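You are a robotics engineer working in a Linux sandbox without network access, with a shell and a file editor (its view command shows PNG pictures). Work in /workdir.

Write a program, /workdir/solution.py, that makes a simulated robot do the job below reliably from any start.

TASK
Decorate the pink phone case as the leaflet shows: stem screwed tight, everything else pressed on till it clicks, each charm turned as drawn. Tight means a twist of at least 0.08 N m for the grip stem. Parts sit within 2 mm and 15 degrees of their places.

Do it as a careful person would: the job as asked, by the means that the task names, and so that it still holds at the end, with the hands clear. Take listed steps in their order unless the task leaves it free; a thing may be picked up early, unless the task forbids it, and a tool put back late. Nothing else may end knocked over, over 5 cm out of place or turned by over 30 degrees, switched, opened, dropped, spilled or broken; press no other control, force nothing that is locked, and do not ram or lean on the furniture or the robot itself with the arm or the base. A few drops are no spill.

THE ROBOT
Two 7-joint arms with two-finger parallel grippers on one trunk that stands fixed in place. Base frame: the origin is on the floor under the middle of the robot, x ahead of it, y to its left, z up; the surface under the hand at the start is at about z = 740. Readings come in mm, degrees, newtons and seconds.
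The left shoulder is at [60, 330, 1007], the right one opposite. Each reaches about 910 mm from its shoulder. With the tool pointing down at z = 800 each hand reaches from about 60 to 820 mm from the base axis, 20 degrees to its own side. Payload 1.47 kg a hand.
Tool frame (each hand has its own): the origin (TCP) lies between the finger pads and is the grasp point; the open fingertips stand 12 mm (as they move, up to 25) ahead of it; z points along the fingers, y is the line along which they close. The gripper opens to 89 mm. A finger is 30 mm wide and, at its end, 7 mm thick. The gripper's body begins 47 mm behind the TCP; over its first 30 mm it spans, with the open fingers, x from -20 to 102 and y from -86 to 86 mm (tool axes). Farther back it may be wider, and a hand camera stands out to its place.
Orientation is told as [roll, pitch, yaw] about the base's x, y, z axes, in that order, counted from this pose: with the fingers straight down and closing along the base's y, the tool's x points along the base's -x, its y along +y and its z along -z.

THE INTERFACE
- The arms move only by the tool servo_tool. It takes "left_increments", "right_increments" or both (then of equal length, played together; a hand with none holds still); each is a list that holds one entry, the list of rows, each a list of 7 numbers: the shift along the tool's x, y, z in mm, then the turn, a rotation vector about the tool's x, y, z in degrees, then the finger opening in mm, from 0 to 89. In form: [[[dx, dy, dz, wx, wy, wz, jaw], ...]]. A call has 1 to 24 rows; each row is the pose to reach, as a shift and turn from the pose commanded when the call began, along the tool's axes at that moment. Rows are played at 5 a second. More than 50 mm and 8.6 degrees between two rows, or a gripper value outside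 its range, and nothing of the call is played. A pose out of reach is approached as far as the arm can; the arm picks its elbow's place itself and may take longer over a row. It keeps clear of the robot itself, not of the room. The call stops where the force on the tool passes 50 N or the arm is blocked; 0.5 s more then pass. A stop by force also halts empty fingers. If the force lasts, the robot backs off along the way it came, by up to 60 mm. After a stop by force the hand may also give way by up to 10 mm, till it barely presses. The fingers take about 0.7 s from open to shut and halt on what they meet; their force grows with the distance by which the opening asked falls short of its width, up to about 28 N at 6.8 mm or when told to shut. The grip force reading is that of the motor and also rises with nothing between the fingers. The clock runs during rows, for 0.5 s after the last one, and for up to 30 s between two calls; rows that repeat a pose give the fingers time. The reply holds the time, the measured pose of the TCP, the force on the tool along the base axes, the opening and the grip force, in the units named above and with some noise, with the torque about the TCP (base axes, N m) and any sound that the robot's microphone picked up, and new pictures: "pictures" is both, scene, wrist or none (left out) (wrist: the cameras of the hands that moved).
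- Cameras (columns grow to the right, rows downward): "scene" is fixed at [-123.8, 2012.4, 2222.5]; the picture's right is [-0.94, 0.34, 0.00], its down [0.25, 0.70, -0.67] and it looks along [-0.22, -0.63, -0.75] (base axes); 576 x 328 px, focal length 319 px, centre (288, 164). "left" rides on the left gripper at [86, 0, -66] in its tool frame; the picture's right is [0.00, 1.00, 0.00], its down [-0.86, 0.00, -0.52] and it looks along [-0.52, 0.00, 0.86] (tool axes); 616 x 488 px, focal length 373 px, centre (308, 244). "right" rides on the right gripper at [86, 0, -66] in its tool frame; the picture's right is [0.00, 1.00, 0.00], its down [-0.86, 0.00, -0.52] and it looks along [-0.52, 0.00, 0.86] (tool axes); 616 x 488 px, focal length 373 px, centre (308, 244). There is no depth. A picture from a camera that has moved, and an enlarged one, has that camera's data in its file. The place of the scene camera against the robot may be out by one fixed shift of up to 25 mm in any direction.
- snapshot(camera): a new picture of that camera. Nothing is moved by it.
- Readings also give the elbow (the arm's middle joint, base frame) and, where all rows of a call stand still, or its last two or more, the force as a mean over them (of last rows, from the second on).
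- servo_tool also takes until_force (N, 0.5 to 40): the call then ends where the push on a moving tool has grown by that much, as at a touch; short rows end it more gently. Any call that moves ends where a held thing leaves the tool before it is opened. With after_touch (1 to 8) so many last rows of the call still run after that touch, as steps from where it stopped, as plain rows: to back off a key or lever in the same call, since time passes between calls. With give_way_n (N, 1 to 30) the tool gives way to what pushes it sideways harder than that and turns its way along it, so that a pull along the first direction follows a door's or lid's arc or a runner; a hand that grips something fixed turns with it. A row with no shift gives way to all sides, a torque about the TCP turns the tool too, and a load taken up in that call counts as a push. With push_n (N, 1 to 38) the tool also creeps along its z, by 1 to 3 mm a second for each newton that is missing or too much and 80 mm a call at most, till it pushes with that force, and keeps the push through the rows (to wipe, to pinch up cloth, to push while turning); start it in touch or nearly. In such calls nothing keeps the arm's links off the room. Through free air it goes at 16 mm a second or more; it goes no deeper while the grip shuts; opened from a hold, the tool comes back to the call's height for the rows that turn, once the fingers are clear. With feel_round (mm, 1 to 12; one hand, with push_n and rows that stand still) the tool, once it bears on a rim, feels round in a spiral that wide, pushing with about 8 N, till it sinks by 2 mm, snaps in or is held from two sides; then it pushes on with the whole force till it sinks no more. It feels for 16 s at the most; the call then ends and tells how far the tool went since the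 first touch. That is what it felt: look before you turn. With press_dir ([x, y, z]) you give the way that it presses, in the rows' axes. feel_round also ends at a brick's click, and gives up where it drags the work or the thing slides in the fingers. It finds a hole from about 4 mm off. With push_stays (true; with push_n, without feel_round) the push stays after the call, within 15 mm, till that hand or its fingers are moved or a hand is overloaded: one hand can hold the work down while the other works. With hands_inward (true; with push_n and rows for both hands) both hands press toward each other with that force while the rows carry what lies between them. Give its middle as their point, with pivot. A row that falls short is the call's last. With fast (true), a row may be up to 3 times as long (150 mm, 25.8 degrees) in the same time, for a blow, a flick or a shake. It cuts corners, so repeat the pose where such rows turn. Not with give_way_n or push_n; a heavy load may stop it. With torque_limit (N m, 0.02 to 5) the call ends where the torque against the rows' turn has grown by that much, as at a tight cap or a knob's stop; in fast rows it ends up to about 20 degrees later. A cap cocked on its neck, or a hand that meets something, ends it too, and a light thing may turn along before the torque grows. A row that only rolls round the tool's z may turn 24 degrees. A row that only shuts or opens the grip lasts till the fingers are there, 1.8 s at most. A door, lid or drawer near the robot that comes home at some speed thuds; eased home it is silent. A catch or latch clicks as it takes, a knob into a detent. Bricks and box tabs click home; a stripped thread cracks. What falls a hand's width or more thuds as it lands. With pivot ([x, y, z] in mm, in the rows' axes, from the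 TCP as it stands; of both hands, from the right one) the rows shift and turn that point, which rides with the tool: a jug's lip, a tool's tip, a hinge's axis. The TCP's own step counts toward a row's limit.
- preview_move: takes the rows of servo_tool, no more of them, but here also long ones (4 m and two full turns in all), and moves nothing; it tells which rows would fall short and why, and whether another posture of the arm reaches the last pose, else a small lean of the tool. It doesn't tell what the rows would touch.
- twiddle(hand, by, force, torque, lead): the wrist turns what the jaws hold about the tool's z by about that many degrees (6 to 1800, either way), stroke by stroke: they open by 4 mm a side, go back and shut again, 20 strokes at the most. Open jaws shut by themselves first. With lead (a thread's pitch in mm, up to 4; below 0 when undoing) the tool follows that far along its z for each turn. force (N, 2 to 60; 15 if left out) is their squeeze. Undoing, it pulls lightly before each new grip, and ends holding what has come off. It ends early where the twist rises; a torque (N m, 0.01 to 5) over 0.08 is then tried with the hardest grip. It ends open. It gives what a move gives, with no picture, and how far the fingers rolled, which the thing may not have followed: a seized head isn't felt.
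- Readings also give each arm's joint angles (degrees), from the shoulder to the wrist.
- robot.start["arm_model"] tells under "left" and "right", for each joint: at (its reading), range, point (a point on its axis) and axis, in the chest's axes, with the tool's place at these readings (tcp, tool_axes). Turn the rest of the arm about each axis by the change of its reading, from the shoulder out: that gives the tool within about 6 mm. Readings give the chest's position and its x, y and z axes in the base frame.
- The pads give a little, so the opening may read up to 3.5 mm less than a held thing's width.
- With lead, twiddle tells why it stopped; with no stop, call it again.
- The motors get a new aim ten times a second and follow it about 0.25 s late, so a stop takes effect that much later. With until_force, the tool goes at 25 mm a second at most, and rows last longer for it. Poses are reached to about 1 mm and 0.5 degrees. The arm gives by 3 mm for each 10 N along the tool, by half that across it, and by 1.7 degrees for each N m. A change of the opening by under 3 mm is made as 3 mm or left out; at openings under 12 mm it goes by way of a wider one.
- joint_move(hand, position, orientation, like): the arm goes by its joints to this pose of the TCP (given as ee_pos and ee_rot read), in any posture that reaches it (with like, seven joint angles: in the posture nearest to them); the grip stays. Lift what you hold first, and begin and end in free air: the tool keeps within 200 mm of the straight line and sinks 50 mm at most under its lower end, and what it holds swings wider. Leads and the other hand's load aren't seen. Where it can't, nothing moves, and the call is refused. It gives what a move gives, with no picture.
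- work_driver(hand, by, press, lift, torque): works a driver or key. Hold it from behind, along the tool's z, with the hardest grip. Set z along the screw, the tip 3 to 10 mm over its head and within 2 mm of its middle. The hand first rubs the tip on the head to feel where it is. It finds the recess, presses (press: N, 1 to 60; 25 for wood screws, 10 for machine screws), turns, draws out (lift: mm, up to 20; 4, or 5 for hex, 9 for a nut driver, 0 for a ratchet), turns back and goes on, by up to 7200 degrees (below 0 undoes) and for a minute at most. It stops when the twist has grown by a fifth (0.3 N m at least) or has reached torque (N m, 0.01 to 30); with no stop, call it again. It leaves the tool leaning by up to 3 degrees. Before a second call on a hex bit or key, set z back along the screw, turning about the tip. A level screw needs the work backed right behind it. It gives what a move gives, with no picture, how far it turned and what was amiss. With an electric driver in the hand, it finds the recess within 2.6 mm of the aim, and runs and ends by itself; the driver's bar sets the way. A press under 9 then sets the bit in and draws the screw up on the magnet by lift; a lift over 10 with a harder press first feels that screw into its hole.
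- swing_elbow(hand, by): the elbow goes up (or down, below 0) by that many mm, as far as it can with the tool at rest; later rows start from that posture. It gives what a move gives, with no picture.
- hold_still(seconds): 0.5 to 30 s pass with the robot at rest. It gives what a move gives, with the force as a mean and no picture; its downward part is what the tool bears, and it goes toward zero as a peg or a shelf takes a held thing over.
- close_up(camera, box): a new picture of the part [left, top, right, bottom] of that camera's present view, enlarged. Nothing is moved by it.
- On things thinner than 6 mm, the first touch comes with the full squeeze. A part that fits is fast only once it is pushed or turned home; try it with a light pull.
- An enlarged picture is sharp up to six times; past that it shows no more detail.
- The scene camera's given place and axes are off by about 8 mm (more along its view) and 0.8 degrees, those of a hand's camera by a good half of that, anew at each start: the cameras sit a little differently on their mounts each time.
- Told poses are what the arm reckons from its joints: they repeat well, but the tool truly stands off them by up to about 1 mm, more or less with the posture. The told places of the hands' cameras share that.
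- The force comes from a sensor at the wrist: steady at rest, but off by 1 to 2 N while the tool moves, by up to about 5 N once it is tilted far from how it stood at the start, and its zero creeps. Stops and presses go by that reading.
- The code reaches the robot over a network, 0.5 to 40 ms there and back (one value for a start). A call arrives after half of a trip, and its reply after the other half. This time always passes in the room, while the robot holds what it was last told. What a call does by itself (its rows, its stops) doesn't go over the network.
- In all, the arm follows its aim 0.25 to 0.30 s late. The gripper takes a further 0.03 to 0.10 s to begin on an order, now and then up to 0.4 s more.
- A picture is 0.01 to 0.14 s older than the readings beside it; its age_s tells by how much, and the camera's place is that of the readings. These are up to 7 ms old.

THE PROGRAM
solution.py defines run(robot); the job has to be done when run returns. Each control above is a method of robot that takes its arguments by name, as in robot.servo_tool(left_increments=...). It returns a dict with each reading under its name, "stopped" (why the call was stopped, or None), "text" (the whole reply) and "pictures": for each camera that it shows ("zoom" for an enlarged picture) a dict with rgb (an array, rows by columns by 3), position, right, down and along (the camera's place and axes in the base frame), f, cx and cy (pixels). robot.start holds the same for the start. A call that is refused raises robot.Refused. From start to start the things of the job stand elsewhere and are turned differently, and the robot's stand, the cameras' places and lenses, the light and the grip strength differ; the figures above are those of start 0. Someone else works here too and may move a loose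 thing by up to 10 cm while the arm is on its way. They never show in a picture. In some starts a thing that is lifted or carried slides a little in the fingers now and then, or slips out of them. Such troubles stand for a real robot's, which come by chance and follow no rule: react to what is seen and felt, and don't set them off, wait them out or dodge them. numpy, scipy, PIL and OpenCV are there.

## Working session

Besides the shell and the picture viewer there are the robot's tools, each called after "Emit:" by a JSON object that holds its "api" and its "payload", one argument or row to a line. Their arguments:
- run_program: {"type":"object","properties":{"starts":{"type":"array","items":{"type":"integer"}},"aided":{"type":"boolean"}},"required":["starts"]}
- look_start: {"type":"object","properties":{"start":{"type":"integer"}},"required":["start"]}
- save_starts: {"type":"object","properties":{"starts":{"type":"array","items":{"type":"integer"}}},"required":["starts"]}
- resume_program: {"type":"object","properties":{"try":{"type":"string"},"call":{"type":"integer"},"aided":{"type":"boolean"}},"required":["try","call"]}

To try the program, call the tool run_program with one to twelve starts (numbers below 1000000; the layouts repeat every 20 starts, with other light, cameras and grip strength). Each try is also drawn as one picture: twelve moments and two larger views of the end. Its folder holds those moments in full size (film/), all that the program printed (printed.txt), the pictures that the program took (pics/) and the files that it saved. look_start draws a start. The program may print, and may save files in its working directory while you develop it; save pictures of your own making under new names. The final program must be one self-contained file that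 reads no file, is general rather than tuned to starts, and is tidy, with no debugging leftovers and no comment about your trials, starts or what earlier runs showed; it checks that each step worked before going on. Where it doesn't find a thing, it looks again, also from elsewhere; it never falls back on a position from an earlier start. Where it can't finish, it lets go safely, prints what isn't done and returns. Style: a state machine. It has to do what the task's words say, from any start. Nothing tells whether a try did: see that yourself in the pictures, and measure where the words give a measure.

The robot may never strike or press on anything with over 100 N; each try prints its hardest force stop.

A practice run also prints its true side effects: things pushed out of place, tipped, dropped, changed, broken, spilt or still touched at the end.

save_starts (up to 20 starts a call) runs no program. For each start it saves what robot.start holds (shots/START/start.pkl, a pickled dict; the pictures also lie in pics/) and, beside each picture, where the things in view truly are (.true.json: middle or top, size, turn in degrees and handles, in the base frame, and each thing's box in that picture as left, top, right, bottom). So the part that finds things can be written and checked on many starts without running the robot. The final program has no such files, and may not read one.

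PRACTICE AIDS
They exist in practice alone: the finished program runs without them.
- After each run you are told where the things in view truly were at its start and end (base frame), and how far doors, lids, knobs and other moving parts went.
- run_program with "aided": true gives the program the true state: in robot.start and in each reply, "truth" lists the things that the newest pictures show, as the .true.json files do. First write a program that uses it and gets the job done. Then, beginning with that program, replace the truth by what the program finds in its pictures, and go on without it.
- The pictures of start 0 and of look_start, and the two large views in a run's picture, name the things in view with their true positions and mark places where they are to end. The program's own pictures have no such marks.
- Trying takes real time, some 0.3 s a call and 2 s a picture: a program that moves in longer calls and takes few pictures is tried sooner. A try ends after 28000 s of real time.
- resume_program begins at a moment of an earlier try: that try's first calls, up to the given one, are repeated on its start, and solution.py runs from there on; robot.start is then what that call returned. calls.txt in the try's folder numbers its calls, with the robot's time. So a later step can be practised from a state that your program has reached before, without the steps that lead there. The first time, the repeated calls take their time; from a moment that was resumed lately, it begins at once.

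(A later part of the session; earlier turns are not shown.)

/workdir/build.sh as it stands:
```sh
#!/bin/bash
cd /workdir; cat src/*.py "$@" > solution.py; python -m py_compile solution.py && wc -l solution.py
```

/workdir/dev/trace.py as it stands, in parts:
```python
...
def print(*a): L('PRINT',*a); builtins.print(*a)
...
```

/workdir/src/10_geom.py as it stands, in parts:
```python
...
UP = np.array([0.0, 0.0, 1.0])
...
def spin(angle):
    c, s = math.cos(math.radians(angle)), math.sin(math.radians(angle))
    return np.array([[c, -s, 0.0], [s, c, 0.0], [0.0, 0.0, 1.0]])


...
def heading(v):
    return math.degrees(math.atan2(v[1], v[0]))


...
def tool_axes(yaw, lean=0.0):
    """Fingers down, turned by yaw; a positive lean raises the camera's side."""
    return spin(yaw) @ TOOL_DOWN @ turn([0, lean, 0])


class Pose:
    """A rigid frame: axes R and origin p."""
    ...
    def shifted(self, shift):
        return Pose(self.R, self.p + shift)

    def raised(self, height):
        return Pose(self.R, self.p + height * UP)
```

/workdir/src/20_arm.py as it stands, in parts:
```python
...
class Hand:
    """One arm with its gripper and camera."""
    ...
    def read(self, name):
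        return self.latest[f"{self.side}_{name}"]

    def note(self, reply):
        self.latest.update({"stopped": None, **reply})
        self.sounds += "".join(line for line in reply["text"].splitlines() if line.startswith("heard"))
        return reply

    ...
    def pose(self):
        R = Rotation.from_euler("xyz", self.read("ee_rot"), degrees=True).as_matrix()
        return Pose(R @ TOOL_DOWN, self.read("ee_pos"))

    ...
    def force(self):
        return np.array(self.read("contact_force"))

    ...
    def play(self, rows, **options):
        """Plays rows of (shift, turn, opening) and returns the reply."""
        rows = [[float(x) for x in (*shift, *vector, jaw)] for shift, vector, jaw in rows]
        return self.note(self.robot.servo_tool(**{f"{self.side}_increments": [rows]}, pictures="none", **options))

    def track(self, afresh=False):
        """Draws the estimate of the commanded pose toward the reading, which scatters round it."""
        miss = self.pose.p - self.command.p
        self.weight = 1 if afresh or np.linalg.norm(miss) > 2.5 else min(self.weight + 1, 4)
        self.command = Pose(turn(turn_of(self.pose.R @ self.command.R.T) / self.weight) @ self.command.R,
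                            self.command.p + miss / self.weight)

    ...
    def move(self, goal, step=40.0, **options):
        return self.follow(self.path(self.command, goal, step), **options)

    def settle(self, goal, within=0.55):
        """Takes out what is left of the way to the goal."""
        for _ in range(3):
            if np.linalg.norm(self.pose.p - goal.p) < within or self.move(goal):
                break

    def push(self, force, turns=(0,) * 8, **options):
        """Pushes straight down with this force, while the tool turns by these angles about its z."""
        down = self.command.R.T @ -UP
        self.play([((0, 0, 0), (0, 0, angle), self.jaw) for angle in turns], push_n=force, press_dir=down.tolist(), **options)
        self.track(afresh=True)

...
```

```bash
cd /workdir && grep -h EXP runs/018_*/trace.txt runs/020_*/trace.txt | sed -E 's/ +/ /g; s/\[ /[/g; s/ \]/]/g; s/heard: //g' | cut -d' ' -f3- | sort -k2,2 -k4,4 | cut -c1-290
```

```text
EXP diamond A off 0 touch [0.1 -0.2 0.5] F[-0.7 -0.3 -0.1] push [0.3 -0.4 -1.4] F[-5.7 -11.7 24.7] snap dt 3 rot [-0.4 0. 0.] open [0.3 -0.5 -1.2] F[-0.4 -0.5 0.6] cmd [1.5 2.5 -3.5] pop truth [-1.3 -0.9 4.1] -90.0 3
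EXP diamond A off 1 touch [-0.1 -0.4 0.7] F[0. 0.1 0.9] push [0.3 -0.1 -2.7] F[-5.8 -9.7 24.8] snap dt 2 rot [0. -0.1 0.1] open [0.6 0.4 -2.6] F[-0.3 0.2 1.1] cmd [0.6 0.6 -3.2] truth [-0.4 0.4 2.5] -91.0 0
EXP diamond C off 0 touch [-0.4 0.6 0.3] F[-1. -0.3 0.4] push [-1.1 0.2 -0.7] F[0.3 -0.5 -0.9] snap dt 6 rot [-0.6 -1.4 -0.1] open [-1.3 0.3 0.3] F[-0.9 -0.4 -0.3] cmd [-0.1 0.2 0.] truth [-2.1 0.7 1.9] -91.0 0
EXP diamond C off 3 touch [-0.1 3.6 3.] F[-0.3 -0.7 0.3] push [-1.4 -0.9 -0.5] F[0.4 -0.9 1.] snap dt 5 rot [-0.3 -0.4 0.1] open [-1. -0.4 -1.1] F[0. -0.3 0.] cmd [0.1 -0.2 0.4] truth [-1.3 -0.4 2.3] 91.0 0
EXP disc A off 0 touch [-0.5 -0.5 7.8] F[0.1 -0.6 0.2] push [3.5 -1.7 -4.6] F[-5. 2.7 23.] snap dt 2 rot [-0.4 -0.6 0.1] open [3.2 -1.4 -4.5] F[0.5 -0.3 0.1] cmd [-2.2 0.5 -10.2] truth [0.4 -1.6 8.4] 29.0 3
EXP disc A off 3 touch [-2.2 1.7 5.4] F[-0.4 0. 0.2] push [1.4 -1.6 -10.2] F[-6.9 1.3 29.3] snap dt 2 rot [-0.5 -0.7 -0.] open [2. -2.1 -10.1] F[-0.3 -0.1 0.1] cmd [2.4 1.6 -5.2] truth [0.5 -0.3 4.8] -167.0 0
EXP disc A off 3 touch [2.7 1.9 5.] F[0. -0.5 0.1] push [7.7 3.6 -7.] F[-5.5 -7.1 29.4] dt 3 rot [0.5 -0.9 -0.3] feel [11.1 1. -6.6] F[3.9 4.1 4.7] dt 17 open [11.1 1.1 -6.5] F[-0.1 -0.5 -0.2] cmd [-3.7 -3.9 -6.2] truth [11.4 -1.3 4.8] -106.0 44
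EXP disc C off 2 touch [-1.7 -0.8 6.] F[-0.3 -0.2 0.8] push [1.2 -0.2 1.3] F[-1. 0.4 2.4] snap dt 5 rot [-0.6 0.1 0.2] open [1.2 -0.2 1.3] F[-0.5 -0.3 0.1] cmd [0.1 -0.2 0.1] truth [2.1 0.6 4.9] 71.0 0
EXP guard A off 0 touch [0.2 0.6 2.4] F[-0.2 0.2 0.7] push [1.9 -0.6 -0.8] F[-8.7 3. 23.1] dt 3 rot [-0.2 -0.4 0.] feel [-1. -0.7 -1.6] F[-0.2 0.4 0.8] dt 16 open [-0.7 -0.8 -2.5] F[0. 0.2 -0.3] cmd [0.1 0.2 0.4] truth [-0. -0.6 1.7] 91.0 0
EXP guard A off 1 touch [1.5 0.4 3.4] F[0.1 -0.4 0.4] push [2.8 -0.5 -0.3] F[-6. 5.5 23.8] dt 3 rot [0. -0.4 -0.] feel [-0.1 -0.9 -2.] F[-2. 6.5 10.] dt 17 open [-0.4 -0.9 -1.7] F[0.3 -0.4 -0.2] cmd [-1.8 -3.6 -3.7] truth [-0.3 -1. 2.4] -90.0 0
EXP guard B off 0 touch [0.3 -0.1 2.4] F[0.2 -0.4 0.4] push [1.1 -0.2 -2.2] F[-1.4 1.6 23.] dt 2 rot [-0.2 -0.5 -0.2] feel [-2.2 0.4 -1.9] F[9.2 -12.4 5.1] dt 17 open [-2.7 0.3 -1.8] F[0.2 -0.6 0.] cmd [-2.2 3.3 -3.4] truth [-0.6 0.2 1.8] -91.0 0
EXP guard B off 2 touch [-1.1 0.9 1.6] F[0.1 -0.4 0.6] push [0.7 -0.2 -1.4] F[-2.4 1.4 24.8] dt 3 rot [-0.2 -0.7 -0.] feel [-1.1 -0. -2.] F[1.9 -1.8 2.9] dt 17 open [-2. 1. -2.7] F[1. 0.5 3.] cmd [-0.9 0.2 -1.6] truth [1.1 -0.2 1.9] 90.0 0
EXP guard C off 1 touch [-0.8 0.1 0.3] F[0.1 -0.6 0.5] push [-2. -1.9 -0.2] F[6.8 -0.1 5.1] dt 17 rot [-0.3 -0.9 -0.3] feel [0.5 -0.5 -1.5] F[-1. -0.1 0.6] snap dt 9 open [0.5 -0.5 -1.5] F[-0.3 -0.4 0.1] cmd [-0.1 -0.2 -0.5] truth [1.6 -0.7 1.3] 90.0 0
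EXP guard C off 2 touch [1.2 1.9 1.8] F[0.3 -0.5 0.5] push [-1.7 -0. -1.1] F[0.3 -0.6 2.5] dt 6 rot [-0.2 -0. -0.1] feel [-3.1 -1.4 -1.] F[7.6 -1.8 6.] dt 17 open [-3. -1.5 -0.8] F[0.2 -0.2 0.2] cmd [-4.4 1.4 -4.2] truth [-1.3 -2.1 2.5] 91.0 0
EXP heart A off 2 touch [-0.4 -2.3 4.] F[0.2 -0.3 0.1] push [1.4 -4.1 -0.6] F[-5.8 1.2 20.6] dt 3 rot [-0.2 -0.4 -0.2] feel [1.6 -3.6 -0.6] F[-4.1 4.5 9.4] dt 17 open [1.5 -3.7 -0.4] F[-0.2 -0.6 1.] cmd [1.9 -1. -2.] truth [1.8 -4.8 7.9] -89.0 3
EXP heart A off 2 touch [0.8 1.8 2.2] F[0.2 -0.2 0.5] push [2.4 0. -2.9] F[-5.3 2.1 19.7] dt 3 rot [-0.2 0. -0.2] feel [2.9 0.8 -3.2] F[-3.9 -3.9 9.4] dt 17 open [2.7 0.8 -3.1] F[0.3 -0.2 0.1] cmd [0.7 3.9 -3.2] truth [2.4 -0.1 6.5] -89.0 0
EXP heart A off 3 touch [1.7 -2.3 4.8] F[0.2 -0.4 0.4] push [4.2 3.1 1.1] F[-4.3 -1.6 22.5] dt 3 rot [0.6 -0.6 0.1] feel [6. 1.6 -0.8] F[2.2 1.5 7.1] dt 17 open [6. 1.6 -0.7] F[0.4 -0.5 0.] cmd [-2.9 -1.9 -5.4] truth [0.9 -0. 3.3] -87.0 0
EXP heart B off 2 touch [1. 1.2 3.5] F[-0.3 -0.2 1.] push [2.2 5.5 -3.] F[-1.8 0.5 22.4] dt 2 rot [0. -0.9 -0.] feel [-1.3 -4.6 -4.2] F[3.8 0.5 8.3] dt 12 open [-1. -4.7 -4.1] F[0. -0.1 0.7] cmd [-3. 0.3 -2.9] truth [-6.2 -8.5 6.5] -87.0 31
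EXP heart C off 0 touch [-0.3 0.1 0.8] F[-0.3 -0.5 0.3] push [-0.2 -1.3 -2.5] F[-0.4 -0.3 0.6] snap dt 11 rot [0.3 0.1 0.1] open [-0.2 -1.3 -2.5] F[-0.1 -0.6 -0.1] cmd [-0.3 -0.2 0.4] truth [-0.3 -0.7 1.9] -89.0 0
EXP hexagon B off 2 touch [0.3 1.9 3.3] F[0.5 0.1 0.2] push [0.9 0.7 -1.] F[-0.9 1.8 23.7] snap dt 3 rot [-0.5 -0.6 0.2] open [0.5 0.9 -0.9] F[0.5 0.1 -0.2] cmd [-0.8 0.5 -5.1] truth [-0.2 1.1 1.7] -90.0 0
EXP hexagon B off 2 touch [1.7 -1.3 4.4] F[0.3 -0.4 0.6] push [1.9 -1.9 0.] F[-1.2 0.6 22.9] snap dt 2 rot [-0.1 -0.2 0.1] open [1.6 -1.6 0.2] F[0.4 -0.4 0.] cmd [0.5 1. -4.3] truth [-0.6 0.3 2.9] -90.0 3
EXP hexagon C off 0 touch [0.1 -0.2 2.2] F[-0.3 -0.4 0.8] push [1. -1. 0.2] F[-0.9 0.3 0.9] snap dt 9 rot [0.1 1.4 0.] open [1. -1. 0.2] F[-0.4 -0.7 0.] cmd [0.8 -0.4 0.2] truth [1.6 -1. 2.4] -90.0 0
EXP hexagon C off 0 touch [0.6 -0.5 5.5] F[-0.4 -0.2 0.1] push [0.1 0.5 -0.1] F[-0.4 -0.5 0.3] snap dt 4 rot [-0.3 -0.3 0.3] open [0.2 0.5 -0.1] F[-0.5 -0.3 0.1] cmd [0. -0.2 -0.1] truth [0.2 0.5 2.3] 90.0 0
EXP round A off 0 touch [-0.1 -0.1 1.2] F[0.1 -0.2 0.5] push [0.5 -0.7 -0.1] F[-9.6 8.5 23.6] snap dt 2 rot [0.2 -0.3 0.1] open [0.5 -0.4 0.1] F[0. -0.3 0.1] cmd [0.7 0. -5.2] truth [0.7 0.9 2.4] -104.0 0
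EXP round A off 2 touch [0.7 2.3 2.2] F[0.2 -0.4 0.7] push [2.8 0.8 1.7] F[-6.2 4.2 24.1] dt 2 rot [0. -0.4 0.] feel [-1.9 -1.6 -2.1] F[0.8 -0.4 1.8] snap dt 5 open [-1.9 -1.6 -2.] F[0.1 -0.3 0.3] cmd [0.1 -0.1 -0.8] truth [-2.1 -0.2 1.9] -111.0 0
EXP round A off 3 touch [2.7 1.4 2.8] F[0.3 -0.5 0.4] push [5.8 0.2 1.9] F[-5.5 1.7 23.9] dt 2 rot [-0.2 -0.1 0.] feel [7.2 -0.9 1.9] F[1.5 0.7 6.6] dt 17 open [6.7 -1. 1.9] F[0.6 -0.3 0.2] cmd [-0.7 0. -1.9] truth [6.7 -0.4 6.5] -112.0 0
EXP round C off 2 touch [-1.4 1.1 3.6] F[-0.2 -0.5 0.6] push [-1.8 -0.2 0.6] F[6.9 -5.9 8.5] dt 17 rot [-0.9 -1. -1.2] feel [-0.8 0.9 0.4] F[-7.7 -3.3 9.] dt 17 open [-1.1 0.7 0.9] F[-0.2 -0.2 -0.1] cmd [3.8 5.5 -4.3] truth [-0.3 1.4 3.3] 86.0 0
EXP round C off 2 touch [-1.5 -0.6 0.5] F[0.3 -0.2 0.2] push [-1.9 -1.4 0.2] F[-3.4 1.9 11.9] dt 17 rot [-0.2 -0.2 -0.2] feel [-1.6 -1.4 0.3] F[-5.3 0. 9.5] dt 17 open [-1.7 -1.2 0.5] F[0.1 -0.1 -0.2] cmd [0.9 2.1 -5.1] truth [-0.7 -0.7 2.7] 120.0 0
EXP square A off 1 touch [-0.2 1.2 0.1] F[0.2 -0.1 0.] push [0.4 0.8 -1.3] F[-9.2 6.4 24.9] snap dt 3 rot [-0.1 -0.1 -0.2] open [-0.2 0.9 -1.3] F[0.2 -0.1 -0.3] cmd [0.3 -0.1 -5.6] truth [-0.4 0.3 1.7] -90.0 0
EXP square B off 0 touch [-0.1 0.1 0.5] F[0.5 -0.3 0.] push [-0.1 0.1 -1.7] F[-1.2 0.4 22.8] snap dt 3 rot [-0.2 -0.1 0.2] open [-0.5 0.6 -1.6] F[0.4 -0.3 0.] cmd [-0.6 -0.2 -3.8] pop truth [-1. 0.9 3.5] -98.0 0
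EXP square B off 0 touch [0.8 -0.4 3.7] F[0.2 -0.5 1.] push [1. -0.7 1.6] F[-2.4 0.7 25.4] snap dt 3 rot [-0.4 -0.9 -0.] open [1.5 -0.5 2.] F[-0.3 -0.6 0.8] cmd [0.7 0.1 -3.7] truth [-1.8 -1.2 4.9] -85.0 3
EXP square C off 0 touch [0.2 0.3 1.7] F[-0.3 -0.4 0.6] push [-0.6 1.5 0.4] F[-0.1 -0.5 1.2] snap dt 6 rot [-1.4 -0.8 -0.3] open [-0.7 1.5 0.4] F[-0.3 -0.3 -0.2] cmd [0.1 0.2 -0.1] truth [-0.2 0.1 2.4] -91.0 0
EXP square C off 2 touch [2.2 -1.1 2.6] F[-0.5 -0.4 0.2] push [0. 1.7 -1.1] F[1.3 -1. 0.9] snap dt 6 rot [-0.1 0. -0.3] open [0. 1.7 -1.1] F[-0.5 -0.4 0.] cmd [-0.3 0.3 -0.3] truth [0. 0.1 2.3] -90.0 0
EXP star A off 0 touch [0.5 -0.4 1.] F[0.1 -0.1 0.5] push [0.9 -0.7 0.6] F[-5.5 5. 23.3] dt 3 rot [0. 0.2 0.] feel [-0.1 0.4 -0.9] F[0.1 1.4 3.1] snap dt 7 open [0.4 0.4 -0.6] F[2.3 -0.2 1.5] cmd [0.4 0.2 -1.1] truth [-0.1 -0.7 2.5] -162.0 0
EXP star A off 1 touch [-1.2 0.1 4.8] F[0. -0.5 -0.1] push [-0.4 -1. -1.7] F[-7.6 7.3 24.6] snap dt 3 rot [-0. -0.3 -0.1] open [0.5 -1. -1.8] F[1.3 0.1 -0.4] cmd [0.3 -0.1 -3.1] truth [1.1 -0.9 2.4] -162.0 0
EXP star B off 1 touch [-0.8 -0.1 2.] F[0.1 0.1 0.3] push [0.2 -0.9 -3.1] F[-2.1 0.7 23.1] snap dt 3 rot [-0.4 -0.6 -0.] open [0.5 -1. -2.2] F[2.3 0.1 1.4] cmd [-0.7 0.5 -4.7] pop truth [0.7 1.1 2.7] -90.0 0
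EXP star B off 1 touch [1. -0.2 0.6] F[0.2 -0.6 0.9] push [1.1 -1. -2.6] F[-1.6 0.2 23.5] snap dt 3 rot [-0.3 -0.7 0.] open [1.4 -0.9 -2.4] F[1.9 -0.3 0.7] cmd [-0.7 -0.1 -3.5] truth [-1.1 -1.7 9.9] -162.0 3
EXP star C off 2 touch [1.8 1.5 4.] F[-0.5 -0.4 0.3] push [-0.4 -0.1 -2.5] F[0. -0.3 0.2] snap dt 6 rot [-0.5 0. -0.1] open [0.1 -0.1 -2.1] F[1.6 -0.5 0.6] cmd [0.1 0.6 -0.7] truth [0.7 0.9 2.3] -90.0 0
EXP triangle A off 1 touch [-0.2 -0.2 0.9] F[0.4 -0.6 0.2] push [0.1 0.4 -0.5] F[-8.7 -9.9 23.4] snap dt 3 rot [-0.1 -0. -0.3] open [0. 0.2 -0.4] F[0.2 -0.5 -0.3] cmd [0. 0.8 -5.2] truth [2.5 0.7 2.3] -91.0 0
EXP triangle A off 2 touch [-2.3 0.4 3.5] F[-0.1 0.1 0.9] push [0.4 0.2 -1.1] F[-5.3 -8.3 24.7] snap dt 2 rot [-0. -0.4 -0.1] open [0.3 -0.2 -0.9] F[-0.2 0.1 0.8] cmd [0.2 0.8 -4.4] truth [2.6 -0.5 2.5] -90.0 0
EXP triangle B off 0 touch [0.4 0.2 1.1] F[-0.3 -0.2 0.4] push [0.2 0.2 -0.5] F[-1.1 -1.7 24.6] snap dt 3 rot [0.2 -0.1 -0.1] open [0.5 1. -0.7] F[-0.3 -0.3 0.] cmd [-1.2 -1.6 -5.4] truth [1.4 0.4 1.9] -90.0 0
EXP triangle C off 2 touch [-0.6 1.7 6.2] F[-0.6 -0.3 0.4] push [-3.4 0.7 2.4] F[-1.1 -1. 1.5] snap dt 6 rot [-1. -0.6 -0.] open [-3.3 0.6 2.4] F[-0.5 -0.1 0.] cmd [0. -0.1 -0.8] truth [-4.6 -2.3 5.1] 150.0 3
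```

```bash
cd /workdir && for f in runs/018_start{3,10}/trace.txt runs/020_start*/trace.txt; do grep -H -B3 "heard: pop" $f | grep -v EXP | cut -c10-200; done; grep -m1 -B3 -A1 "fell short" runs/020_start9/trace.txt | cut -c1-300;  grep -E "EXP" runs/020_start3/trace.txt | head -3 | cut -c1-300
```

```text
start3/trace.txt- 579.8    #269 l [405.   92.  794.9] w125 F [-1.2  0.4 22.8] gap 14.8 heard: snap hardest press of base, trunk or arm so far: 62 N stops so far: 12
start3/trace.txt- 581.8    #270 l [404.6  92.5 795. ] w125 F [ 0.4 -0.3  0. ] gap 19.9 hardest press of base, trunk or arm so far: 62 N stops so far: 12
start3/trace.txt- 582.8    #271 l [404.   92.3 794.2] w125 F [ 2.6 -1.3 12.2] gap 20.4 hardest press of base, trunk or arm so far: 62 N stops so far: 12
start3/trace.txt: 584.4    #272 l [400.7  94.6 825.5] w125 F [ 0.3 -0.2  0. ] gap 19.9 heard: pop hardest press of base, trunk or arm so far: 62 N stops so far: 12
start1/trace.txt- 347.1    #158 l [604.1  47.9 794.8] w297 E-68 F [-2.1  0.7 23.1] gap 18.9 heard: snap
start1/trace.txt- 349.3    #159 l [604.4  47.8 795.7] w297 E-68 F [2.3 0.1 1.4] gap 23.7
start1/trace.txt- 350.3    #160 l [603.7  48.3 794. ] w297 E-70 F [ 1.4  0.  17.3] gap 24.1
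start1/trace.txt: 351.9    #161 l [599.7  49.8 817.5] w297 E-71 F [ 0.2  0.3 -0.3] gap 24.1 heard: pop
start3/trace.txt- 525.3    #285 r [364.7 145.4 798.7] w267 E-71 F [-0.7 -0.3 -0.1] gap 12.3 stopped in row 10 (right hand): UF
start3/trace.txt- 527.9    #286 r [365.  145.5 796.8] w267 E-71 F [ -5.7 -11.7  24.7] gap 12.3 heard: snap
start3/trace.txt- 530.1    #287 r [364.9 145.4 797. ] w267 E-71 F [-0.4 -0.5  0.6] gap 17.1
start3/trace.txt: 531.6    #288 r [366.4 147.9 796.5] w267 E-71 F [ 0.4 -1.4 12.7] gap 18.5 heard: pop
start3/trace.txt- 533.2    #289 r [364.6 145.6 824.6] w268 E-68 F [-0.7 -0.1  0. ] gap 16.8
  12.9    #11 r [ 340.4 -400.1 1020.5] w260 E-137 F [0.2 0.  0.1] gap 88.8
  14.2    #12 r [ 340.5 -399.8 1020.2] w260 E-22 F [0.4 0.3 0.2] gap 88.8 right hand out of reach, approached as far as the arm can: row 1
  17.1    #13 l [ 556.   -47.7 1121.7] w54 E0 F [0.1 0.  0.2] gap 88.8 left hand out of reach, approached as far as the arm can: row 7 (row 7: the arm is stretched; short by 9.0 mm and 1.0 degrees)
  17.1 PRINT case: the arm fell short
  17.1 == recover 
 235.1 EXP guard B off 2 touch [-1.1  0.9  1.6] F[ 0.1 -0.4  0.6] push [ 0.7 -0.2 -1.4] F[-2.4  1.4 24.8]  dt 3 rot [-0.2 -0.7 -0. ] feel [-1.1 -0.  -2. ] F[ 1.9 -1.8  2.9]  dt 17 open [-2.   1.  -2.7] F[1.  0.5 3. ] cmd [-0.9  0.2 -1.6]  truth [ 1.1 -0.2  1.9] 90.0 0
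 273.4 EXP round A off 2 touch [0.7 2.3 2.2] F[ 0.2 -0.4  0.7] push [2.8 0.8 1.7] F[-6.2  4.2 24.1]  dt 2 rot [ 0.  -0.4  0. ] feel [-1.9 -1.6 -2.1] F[ 0.8 -0.4  1.8] heard: snap dt 5 open [-1.9 -1.6 -2. ] F[ 0.1 -0.3  0.3] cmd [ 0.1 -0.1 -0.8]  truth [-2.1 -0.2  1.9] -111.0 0
 306.7 EXP star B off 1 touch [ 1.  -0.2  0.6] F[ 0.2 -0.6  0.9] push [ 1.1 -1.  -2.6] F[-1.6  0.2 23.5] heard: snap dt 3 rot [-0.3 -0.7  0. ] open [ 1.4 -0.9 -2.4] F[ 1.9 -0.3  0.7] cmd [-0.7 -0.1 -3.5]  truth [-1.1 -1.7  9.9] -162.0 3
```

```bash
cd /workdir
cat > dev/p13.py <<'EOF'


def run(robot):
    np.set_printoptions(suppress=True,linewidth=200,precision=1)
    latest=dict(robot.start); H=Hand(robot,'right',latest); out=open('log.txt','w')
    L=Hand(robot,'left',latest); L.move(Pose(tool_axes(90),[330,400,1030]))
    def P(tag):
        h=[l[:60] for l in latest['text'].split('\n') if not l.startswith(('left_','right_','chest','t:','left joints','right joints'))]
        print(tag,'t%.1f'%latest['t'],(H.pose.p-O)@A,'F',H.force@A,*h,file=out,flush=True)
    H.jaw=0
    for xy in ([400,20],[620,-280],[340,-150]):
        p=np.array([*xy,790.]); A=spin(heading(p-H.shoulder)); R=tool_axes(heading(p-H.shoulder)+240)
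        H.move(Pose(R,p+[0,0,80])); H.move(Pose(R,p)); H.settle(Pose(R,p),0.01)
        for k in (0,0.3,0.55):
            H.move(Pose(R,p-[0,0,35]),1.2,until_force=3); C=H.command; O=H.pose.p; P('touch k=%.2f cmd %s'%(k,(C.p-O)@A))
            way=-k*A[:,0]-UP
            def to(d,**o):
                d=np.array(d); back=H.command.inverse; n=max(1,int(np.linalg.norm(C.p+d-H.command.p)/1.0))
                G=C.shifted(d); H.play([(back(G.p)*(i+1)/n,(0,0,0),0) for i in range(n)]+[(back(G.p),(0,0,0),0)]*2,**o); H.command=G
            for d in (3,6,9): to(d*way); P(' d%d'%d)
            to(0*way); P(' back'); to(6*UP); P(' up6')
        H.move(Pose(R,p-[0,0,35]),1.2,until_force=3); C=H.command; O=H.pose.p
        H.move(C.shifted(14*(-0.4*A[:,0]-UP)),1,until_force=22); P('until22'); H.play([((0,0,0),(0,0,0),0)]*3); P(' still'); H.move(H.command.raised(6),2); P(' up6')
        H.move(Pose(R,p-[0,0,35]),1.2,until_force=3); O=H.pose.p
        H.push(22,give_way_n=2); P('push')
        try:
            H.note(robot.joint_move(hand='right',position=H.read('ee_pos'),orientation=H.read('ee_rot'),like=H.read('joint angles'))); P(' jm')
        except robot.Refused as e: print(e,file=out)
        H.track(True); H.move(H.command.raised(6),2); P(' up6'); H.move(Pose(R,p+[0,0,80]))
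EOF
./build.sh dev/p13.py
```

```text
1333 solution.py
```

Emit:
{"api": "run_program", "payload": {
  "starts": [1],
  "aided": true
}}

```text
start 1: the program ran to its end; ended at 186 s after 97 calls; force stops 0; side effects: none; picture: runs/021_start1/film.png
truly, at the start (base frame, mm): star charm middle [549.0, 220.0, 754.0], turned -70.0 degrees; round charm middle [609.0, 277.0, 758.0], turned 142.0 degrees; triangle charm middle [575.0, -131.0, 754.0], turned -115.0 degrees; square charm middle [498.0, 220.0, 754.0], turned -60.0 degrees; heart charm middle [523.0, -130.0, 754.0], turned -50.0 degrees; diamond charm middle [612.0, -124.0, 758.0], turned 3.0 degrees; hexagon charm middle [573.0, 270.0, 754.0], turned -75.0 degrees; camera guard middle [436.0, -44.0, 744.0], turned 133.0 degrees; grip stem middle [498.0, -80.0, 759.0], turned -90.0 degrees; grip disc middle [566.0, -199.0, 745.0], turned -154.0 degrees; oval charm middle [523.0, 270.0, 754.0], turned -65.0 degrees; charm case middle [538.0, 70.0, 762.0], turned -90.0 degrees; pentagon charm middle [549.0, -80.0, 754.0], turned -65.0 degrees
truly, at the end (base frame, mm): star charm middle [549.0, 220.0, 754.0], turned -70.0 degrees; round charm middle [609.0, 277.0, 758.0], turned 142.0 degrees; triangle charm middle [575.0, -131.0, 754.0], turned -115.0 degrees; square charm middle [498.0, 220.0, 754.0], turned -60.0 degrees; heart charm middle [523.0, -130.0, 754.0], turned -50.0 degrees; diamond charm middle [612.0, -124.0, 758.0], turned 3.0 degrees; hexagon charm middle [573.0, 270.0, 754.0], turned -75.0 degrees; camera guard middle [436.0, -44.0, 744.0], turned 133.0 degrees; grip stem middle [498.0, -80.0, 759.0], turned -90.0 degrees; grip disc middle [566.0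, -199.0, 745.0], turned -154.0 degrees; pentagon charm middle [549.0, -80.0, 754.0], turned -65.0 degrees; charm case middle [538.0, 70.0, 762.0], turned -90.0 degrees; oval charm middle [523.0, 270.0, 754.0], turned -65.0 degrees; small purple plug middle [557.0, 541.0, 744.0], turned -90.0 degrees; large purple plug middle [558.0, 589.0, 744.0], turned -90.0 degrees
```

```bash
cd /workdir && sed -E 's/ +/ /g; s/\[ /[/g; s/ \]/]/g' runs/021_start1/log.txt | cut -c1-200
```

```text
touch k=0.00 cmd [-0.4 0.2 0.] t15.6 [0. 0. 0.] F [0.4 -0.1 0.4] stopped in row 24 (right hand): the force on the tool change
 d3 t17.2 [0.1 -0.1 0.] F [-3. -0.2 6.8]
 d6 t18.7 [0.1 -0.1 -0.1] F [-6.2 -0.3 13.1]
 d9 t20.3 [0.1 -0.1 -0.1] F [-9.7 -0.4 19.9]
 back t23.1 [0.1 -0.1 0.] F [0.1 -0.1 0.]
 up6 t25.2 [0.1 0.1 5.8] F [0.1 0.1 -0.1]
touch k=0.30 cmd [-0.5 0.4 0.] t27.2 [0. 0. 0.] F [0.4 -0.2 0.2] stopped in row 7 (right hand): the force on the tool changed
 d3 t28.8 [-0.1 0.1 0.] F [-0.2 -0.1 4.7]
 d6 t30.3 [-0.1 0.1 -0.1] F [-3.3 -0.2 11.3]
 d9 t31.9 [-0.1 0. -0.1] F [-3.8 -0.1 16.5]
 back t34.7 [-0.1 0.1 0.] F [0.1 -0. 0.1]
 up6 t36.9 [0.1 0.1 5.7] F [0.2 -0.1 -0.2]
touch k=0.55 cmd [-0.5 0.2 0.] t38.8 [0. 0. 0.] F [0.4 -0.1 0.1] stopped in row 7 (right hand): the force on the tool changed
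 d3 t40.4 [-0.1 0.1 0.] F [0.1 -0.4 4.9]
 d6 t41.9 [-0.2 0.1 -0.1] F [-0.2 -0.4 9.7]
 d9 t43.5 [-0.3 0.1 -0.1] F [0.8 -1.1 13.8]
 back t46.5 [-0.4 0.2 0.] F [0.1 -0. 0.1]
 up6 t48.6 [-0.1 0.4 5.7] F [0.2 -0.1 -0.3]
until22 t54.2 [-0.1 0.1 0.1] F [-0.5 0.1 -0.3] stopped in row 16 (right hand): the force on the tool change
 still t55.4 [-0.1 0.9 0.] F [0.3 -0.1 -0.2]
 up6 t56.8 [0.2 1. 5.9] F [0.2 -0.2 -0.2]
push t60.8 [-0.1 0.1 -0.1] F [-3.9 -0.3 23.8]
 jm t61.6 [-0.4 0.1 0.] F [-0.2 -0.1 0.5]
 up6 t63.0 [-0.3 0.3 5.7] F [0.3 -0.1 -0.4]
touch k=0.00 cmd [-0.5 -0.5 -0.] t76.7 [0. 0. 0.] F [0.5 -0. 0.] stopped in row 24 (right hand): the force on the tool change
 d3 t78.2 [0. 0. -0.1] F [-2.7 0.1 5.6]
 d6 t79.8 [0. 0. -0.1] F [-5.8 0.1 11.4]
 d9 t81.4 [0.1 -0. -0.1] F [-9.1 0. 17.]
 back t84.2 [0. 0. 0.] F [0.4 -0.2 0.1]
 up6 t86.3 [-0.2 0.1 5.7] F [0.2 0.1 -0.3]
touch k=0.30 cmd [-0.3 -0.7 0.] t88.3 [0. 0. 0.] F [-0.3 0.2 0.5] stopped in row 7 (right hand): the force on the tool changed
 d3 t89.9 [0.1 -0. -0.1] F [-0.9 0.1 4.8]
 d6 t91.5 [0. 0. -0.1] F [-2.1 0.1 9.3]
 d9 t93.0 [0. 0. -0.1] F [-3.1 0.2 13.8]
 back t95.8 [0. 0. 0.] F [0. 0.2 0.1]
 up6 t98.0 [0.1 -0.2 5.8] F [-0.1 0.3 -0.4]
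touch k=0.55 cmd [-0.4 -0.8 0.] t99.9 [0. 0. 0.] F [0.2 -0. 0.1] stopped in row 7 (right hand): the force on the tool changed
 d3 t101.5 [-0.2 0. -0.1] F [-0.6 -0. 4.7]
 d6 t103.1 [-0.3 0. -0.1] F [0.2 -0.1 8.2]
 d9 t104.6 [-0.4 0. -0.1] F [1.4 -0.1 11.4]
 back t107.6 [-0.7 0.1 0.1] F [0.1 -0.2 0.2]
 up6 t109.8 [0.4 0.1 6.4] F [0.1 -0.1 -0.4]
until22 t115.7 [-0.7 -0.2 0.] F [-3.6 0. 20.9]
 still t116.9 [-0.7 -0.3 0.] F [-3.4 -0.1 21.]
 up6 t118.3 [-0.7 -0.3 0.] F [2.7 -0.2 9.5]
push t121.7 [0.2 -0. -0.1] F [-2.3 -0.1 21.7]
 jm t122.5 [0.2 0.1 0.] F [0.3 0.1 0.3]
 up6 t123.8 [0.2 0.4 6.] F [0. 0. -0.1]
touch k=0.00 cmd [-0.1 0.2 0.] t137.2 [0. 0. 0.] F [0.2 -0.4 -0.1] stopped in row 24 (right hand): the force on the tool change
 d3 t138.8 [0.1 -0.1 -0.2] F [-3.2 -0.9 7.8]
 d6 t140.4 [0.1 -0.1 -0.2] F [-6.5 -1. 16.3]
 d9 t142.0 [0.1 -0.1 -0.2] F [-9.8 -1.3 24.5]
 back t144.7 [0.1 0. 0.] F [0.2 -0. 0.3]
 up6 t146.9 [0.1 0. 5.7] F [0.1 -0.2 -0.4]
touch k=0.30 cmd [-0. 0.1 0.] t148.9 [0. 0. 0.] F [0. -0.1 -0.4] stopped in row 7 (right hand): the force on the tool changed
 d3 t150.4 [0. -0.1 -0.2] F [-0.7 0.3 6.4]
 d6 t152.0 [-0.1 -0.1 -0.2] F [-2.6 -1.2 13.8]
 d9 t153.6 [-0.1 -0.1 -0.2] F [-5. 0.8 21.5]
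 back t156.4 [0.1 -0.1 0.] F [0.2 -0.2 -0.2]
 up6 t158.5 [-0. -0.2 5.9] F [0. -0.5 -0.2]
touch k=0.55 cmd [-0.2 0. 0.] t160.5 [0. 0. 0.] F [0.2 -0.1 0.1] stopped in row 7 (right hand): the force on the tool changed
 d3 t162.1 [-0.1 -0.2 -0.2] F [-0.2 0.6 6.7]
 d6 t163.6 [-0.3 -0.1 -0.2] F [0.4 -0. 12.6]
 d9 t165.2 [-0.3 -0.1 -0.2] F [-1.3 -1.5 19.9]
 back t168.2 [-0.2 -0.1 0.] F [0.2 -0.1 0.3]
 up6 t170.3 [-0.1 -0.4 5.8] F [0.1 -0.3 -0.3]
until22 t175.5 [-0.1 -0. -0.1] F [-0.6 -0.6 1.7] stopped in row 13 (right hand): the force on the tool change
 still t176.6 [0.1 -0.1 0.] F [0.4 -0. 0.]
 up6 t178.0 [-0.5 0.2 5.7] F [0.1 -0.3 -0.3]
push t182.2 [-0.1 -0.2 -0.2] F [-2.3 0.2 22.4]
 jm t183.0 [-0.5 -0.2 -0.1] F [-0.7 -0.9 1.1]
 up6 t184.3 [-0.1 0.1 5.8] F [0. 0. -0.1]
```

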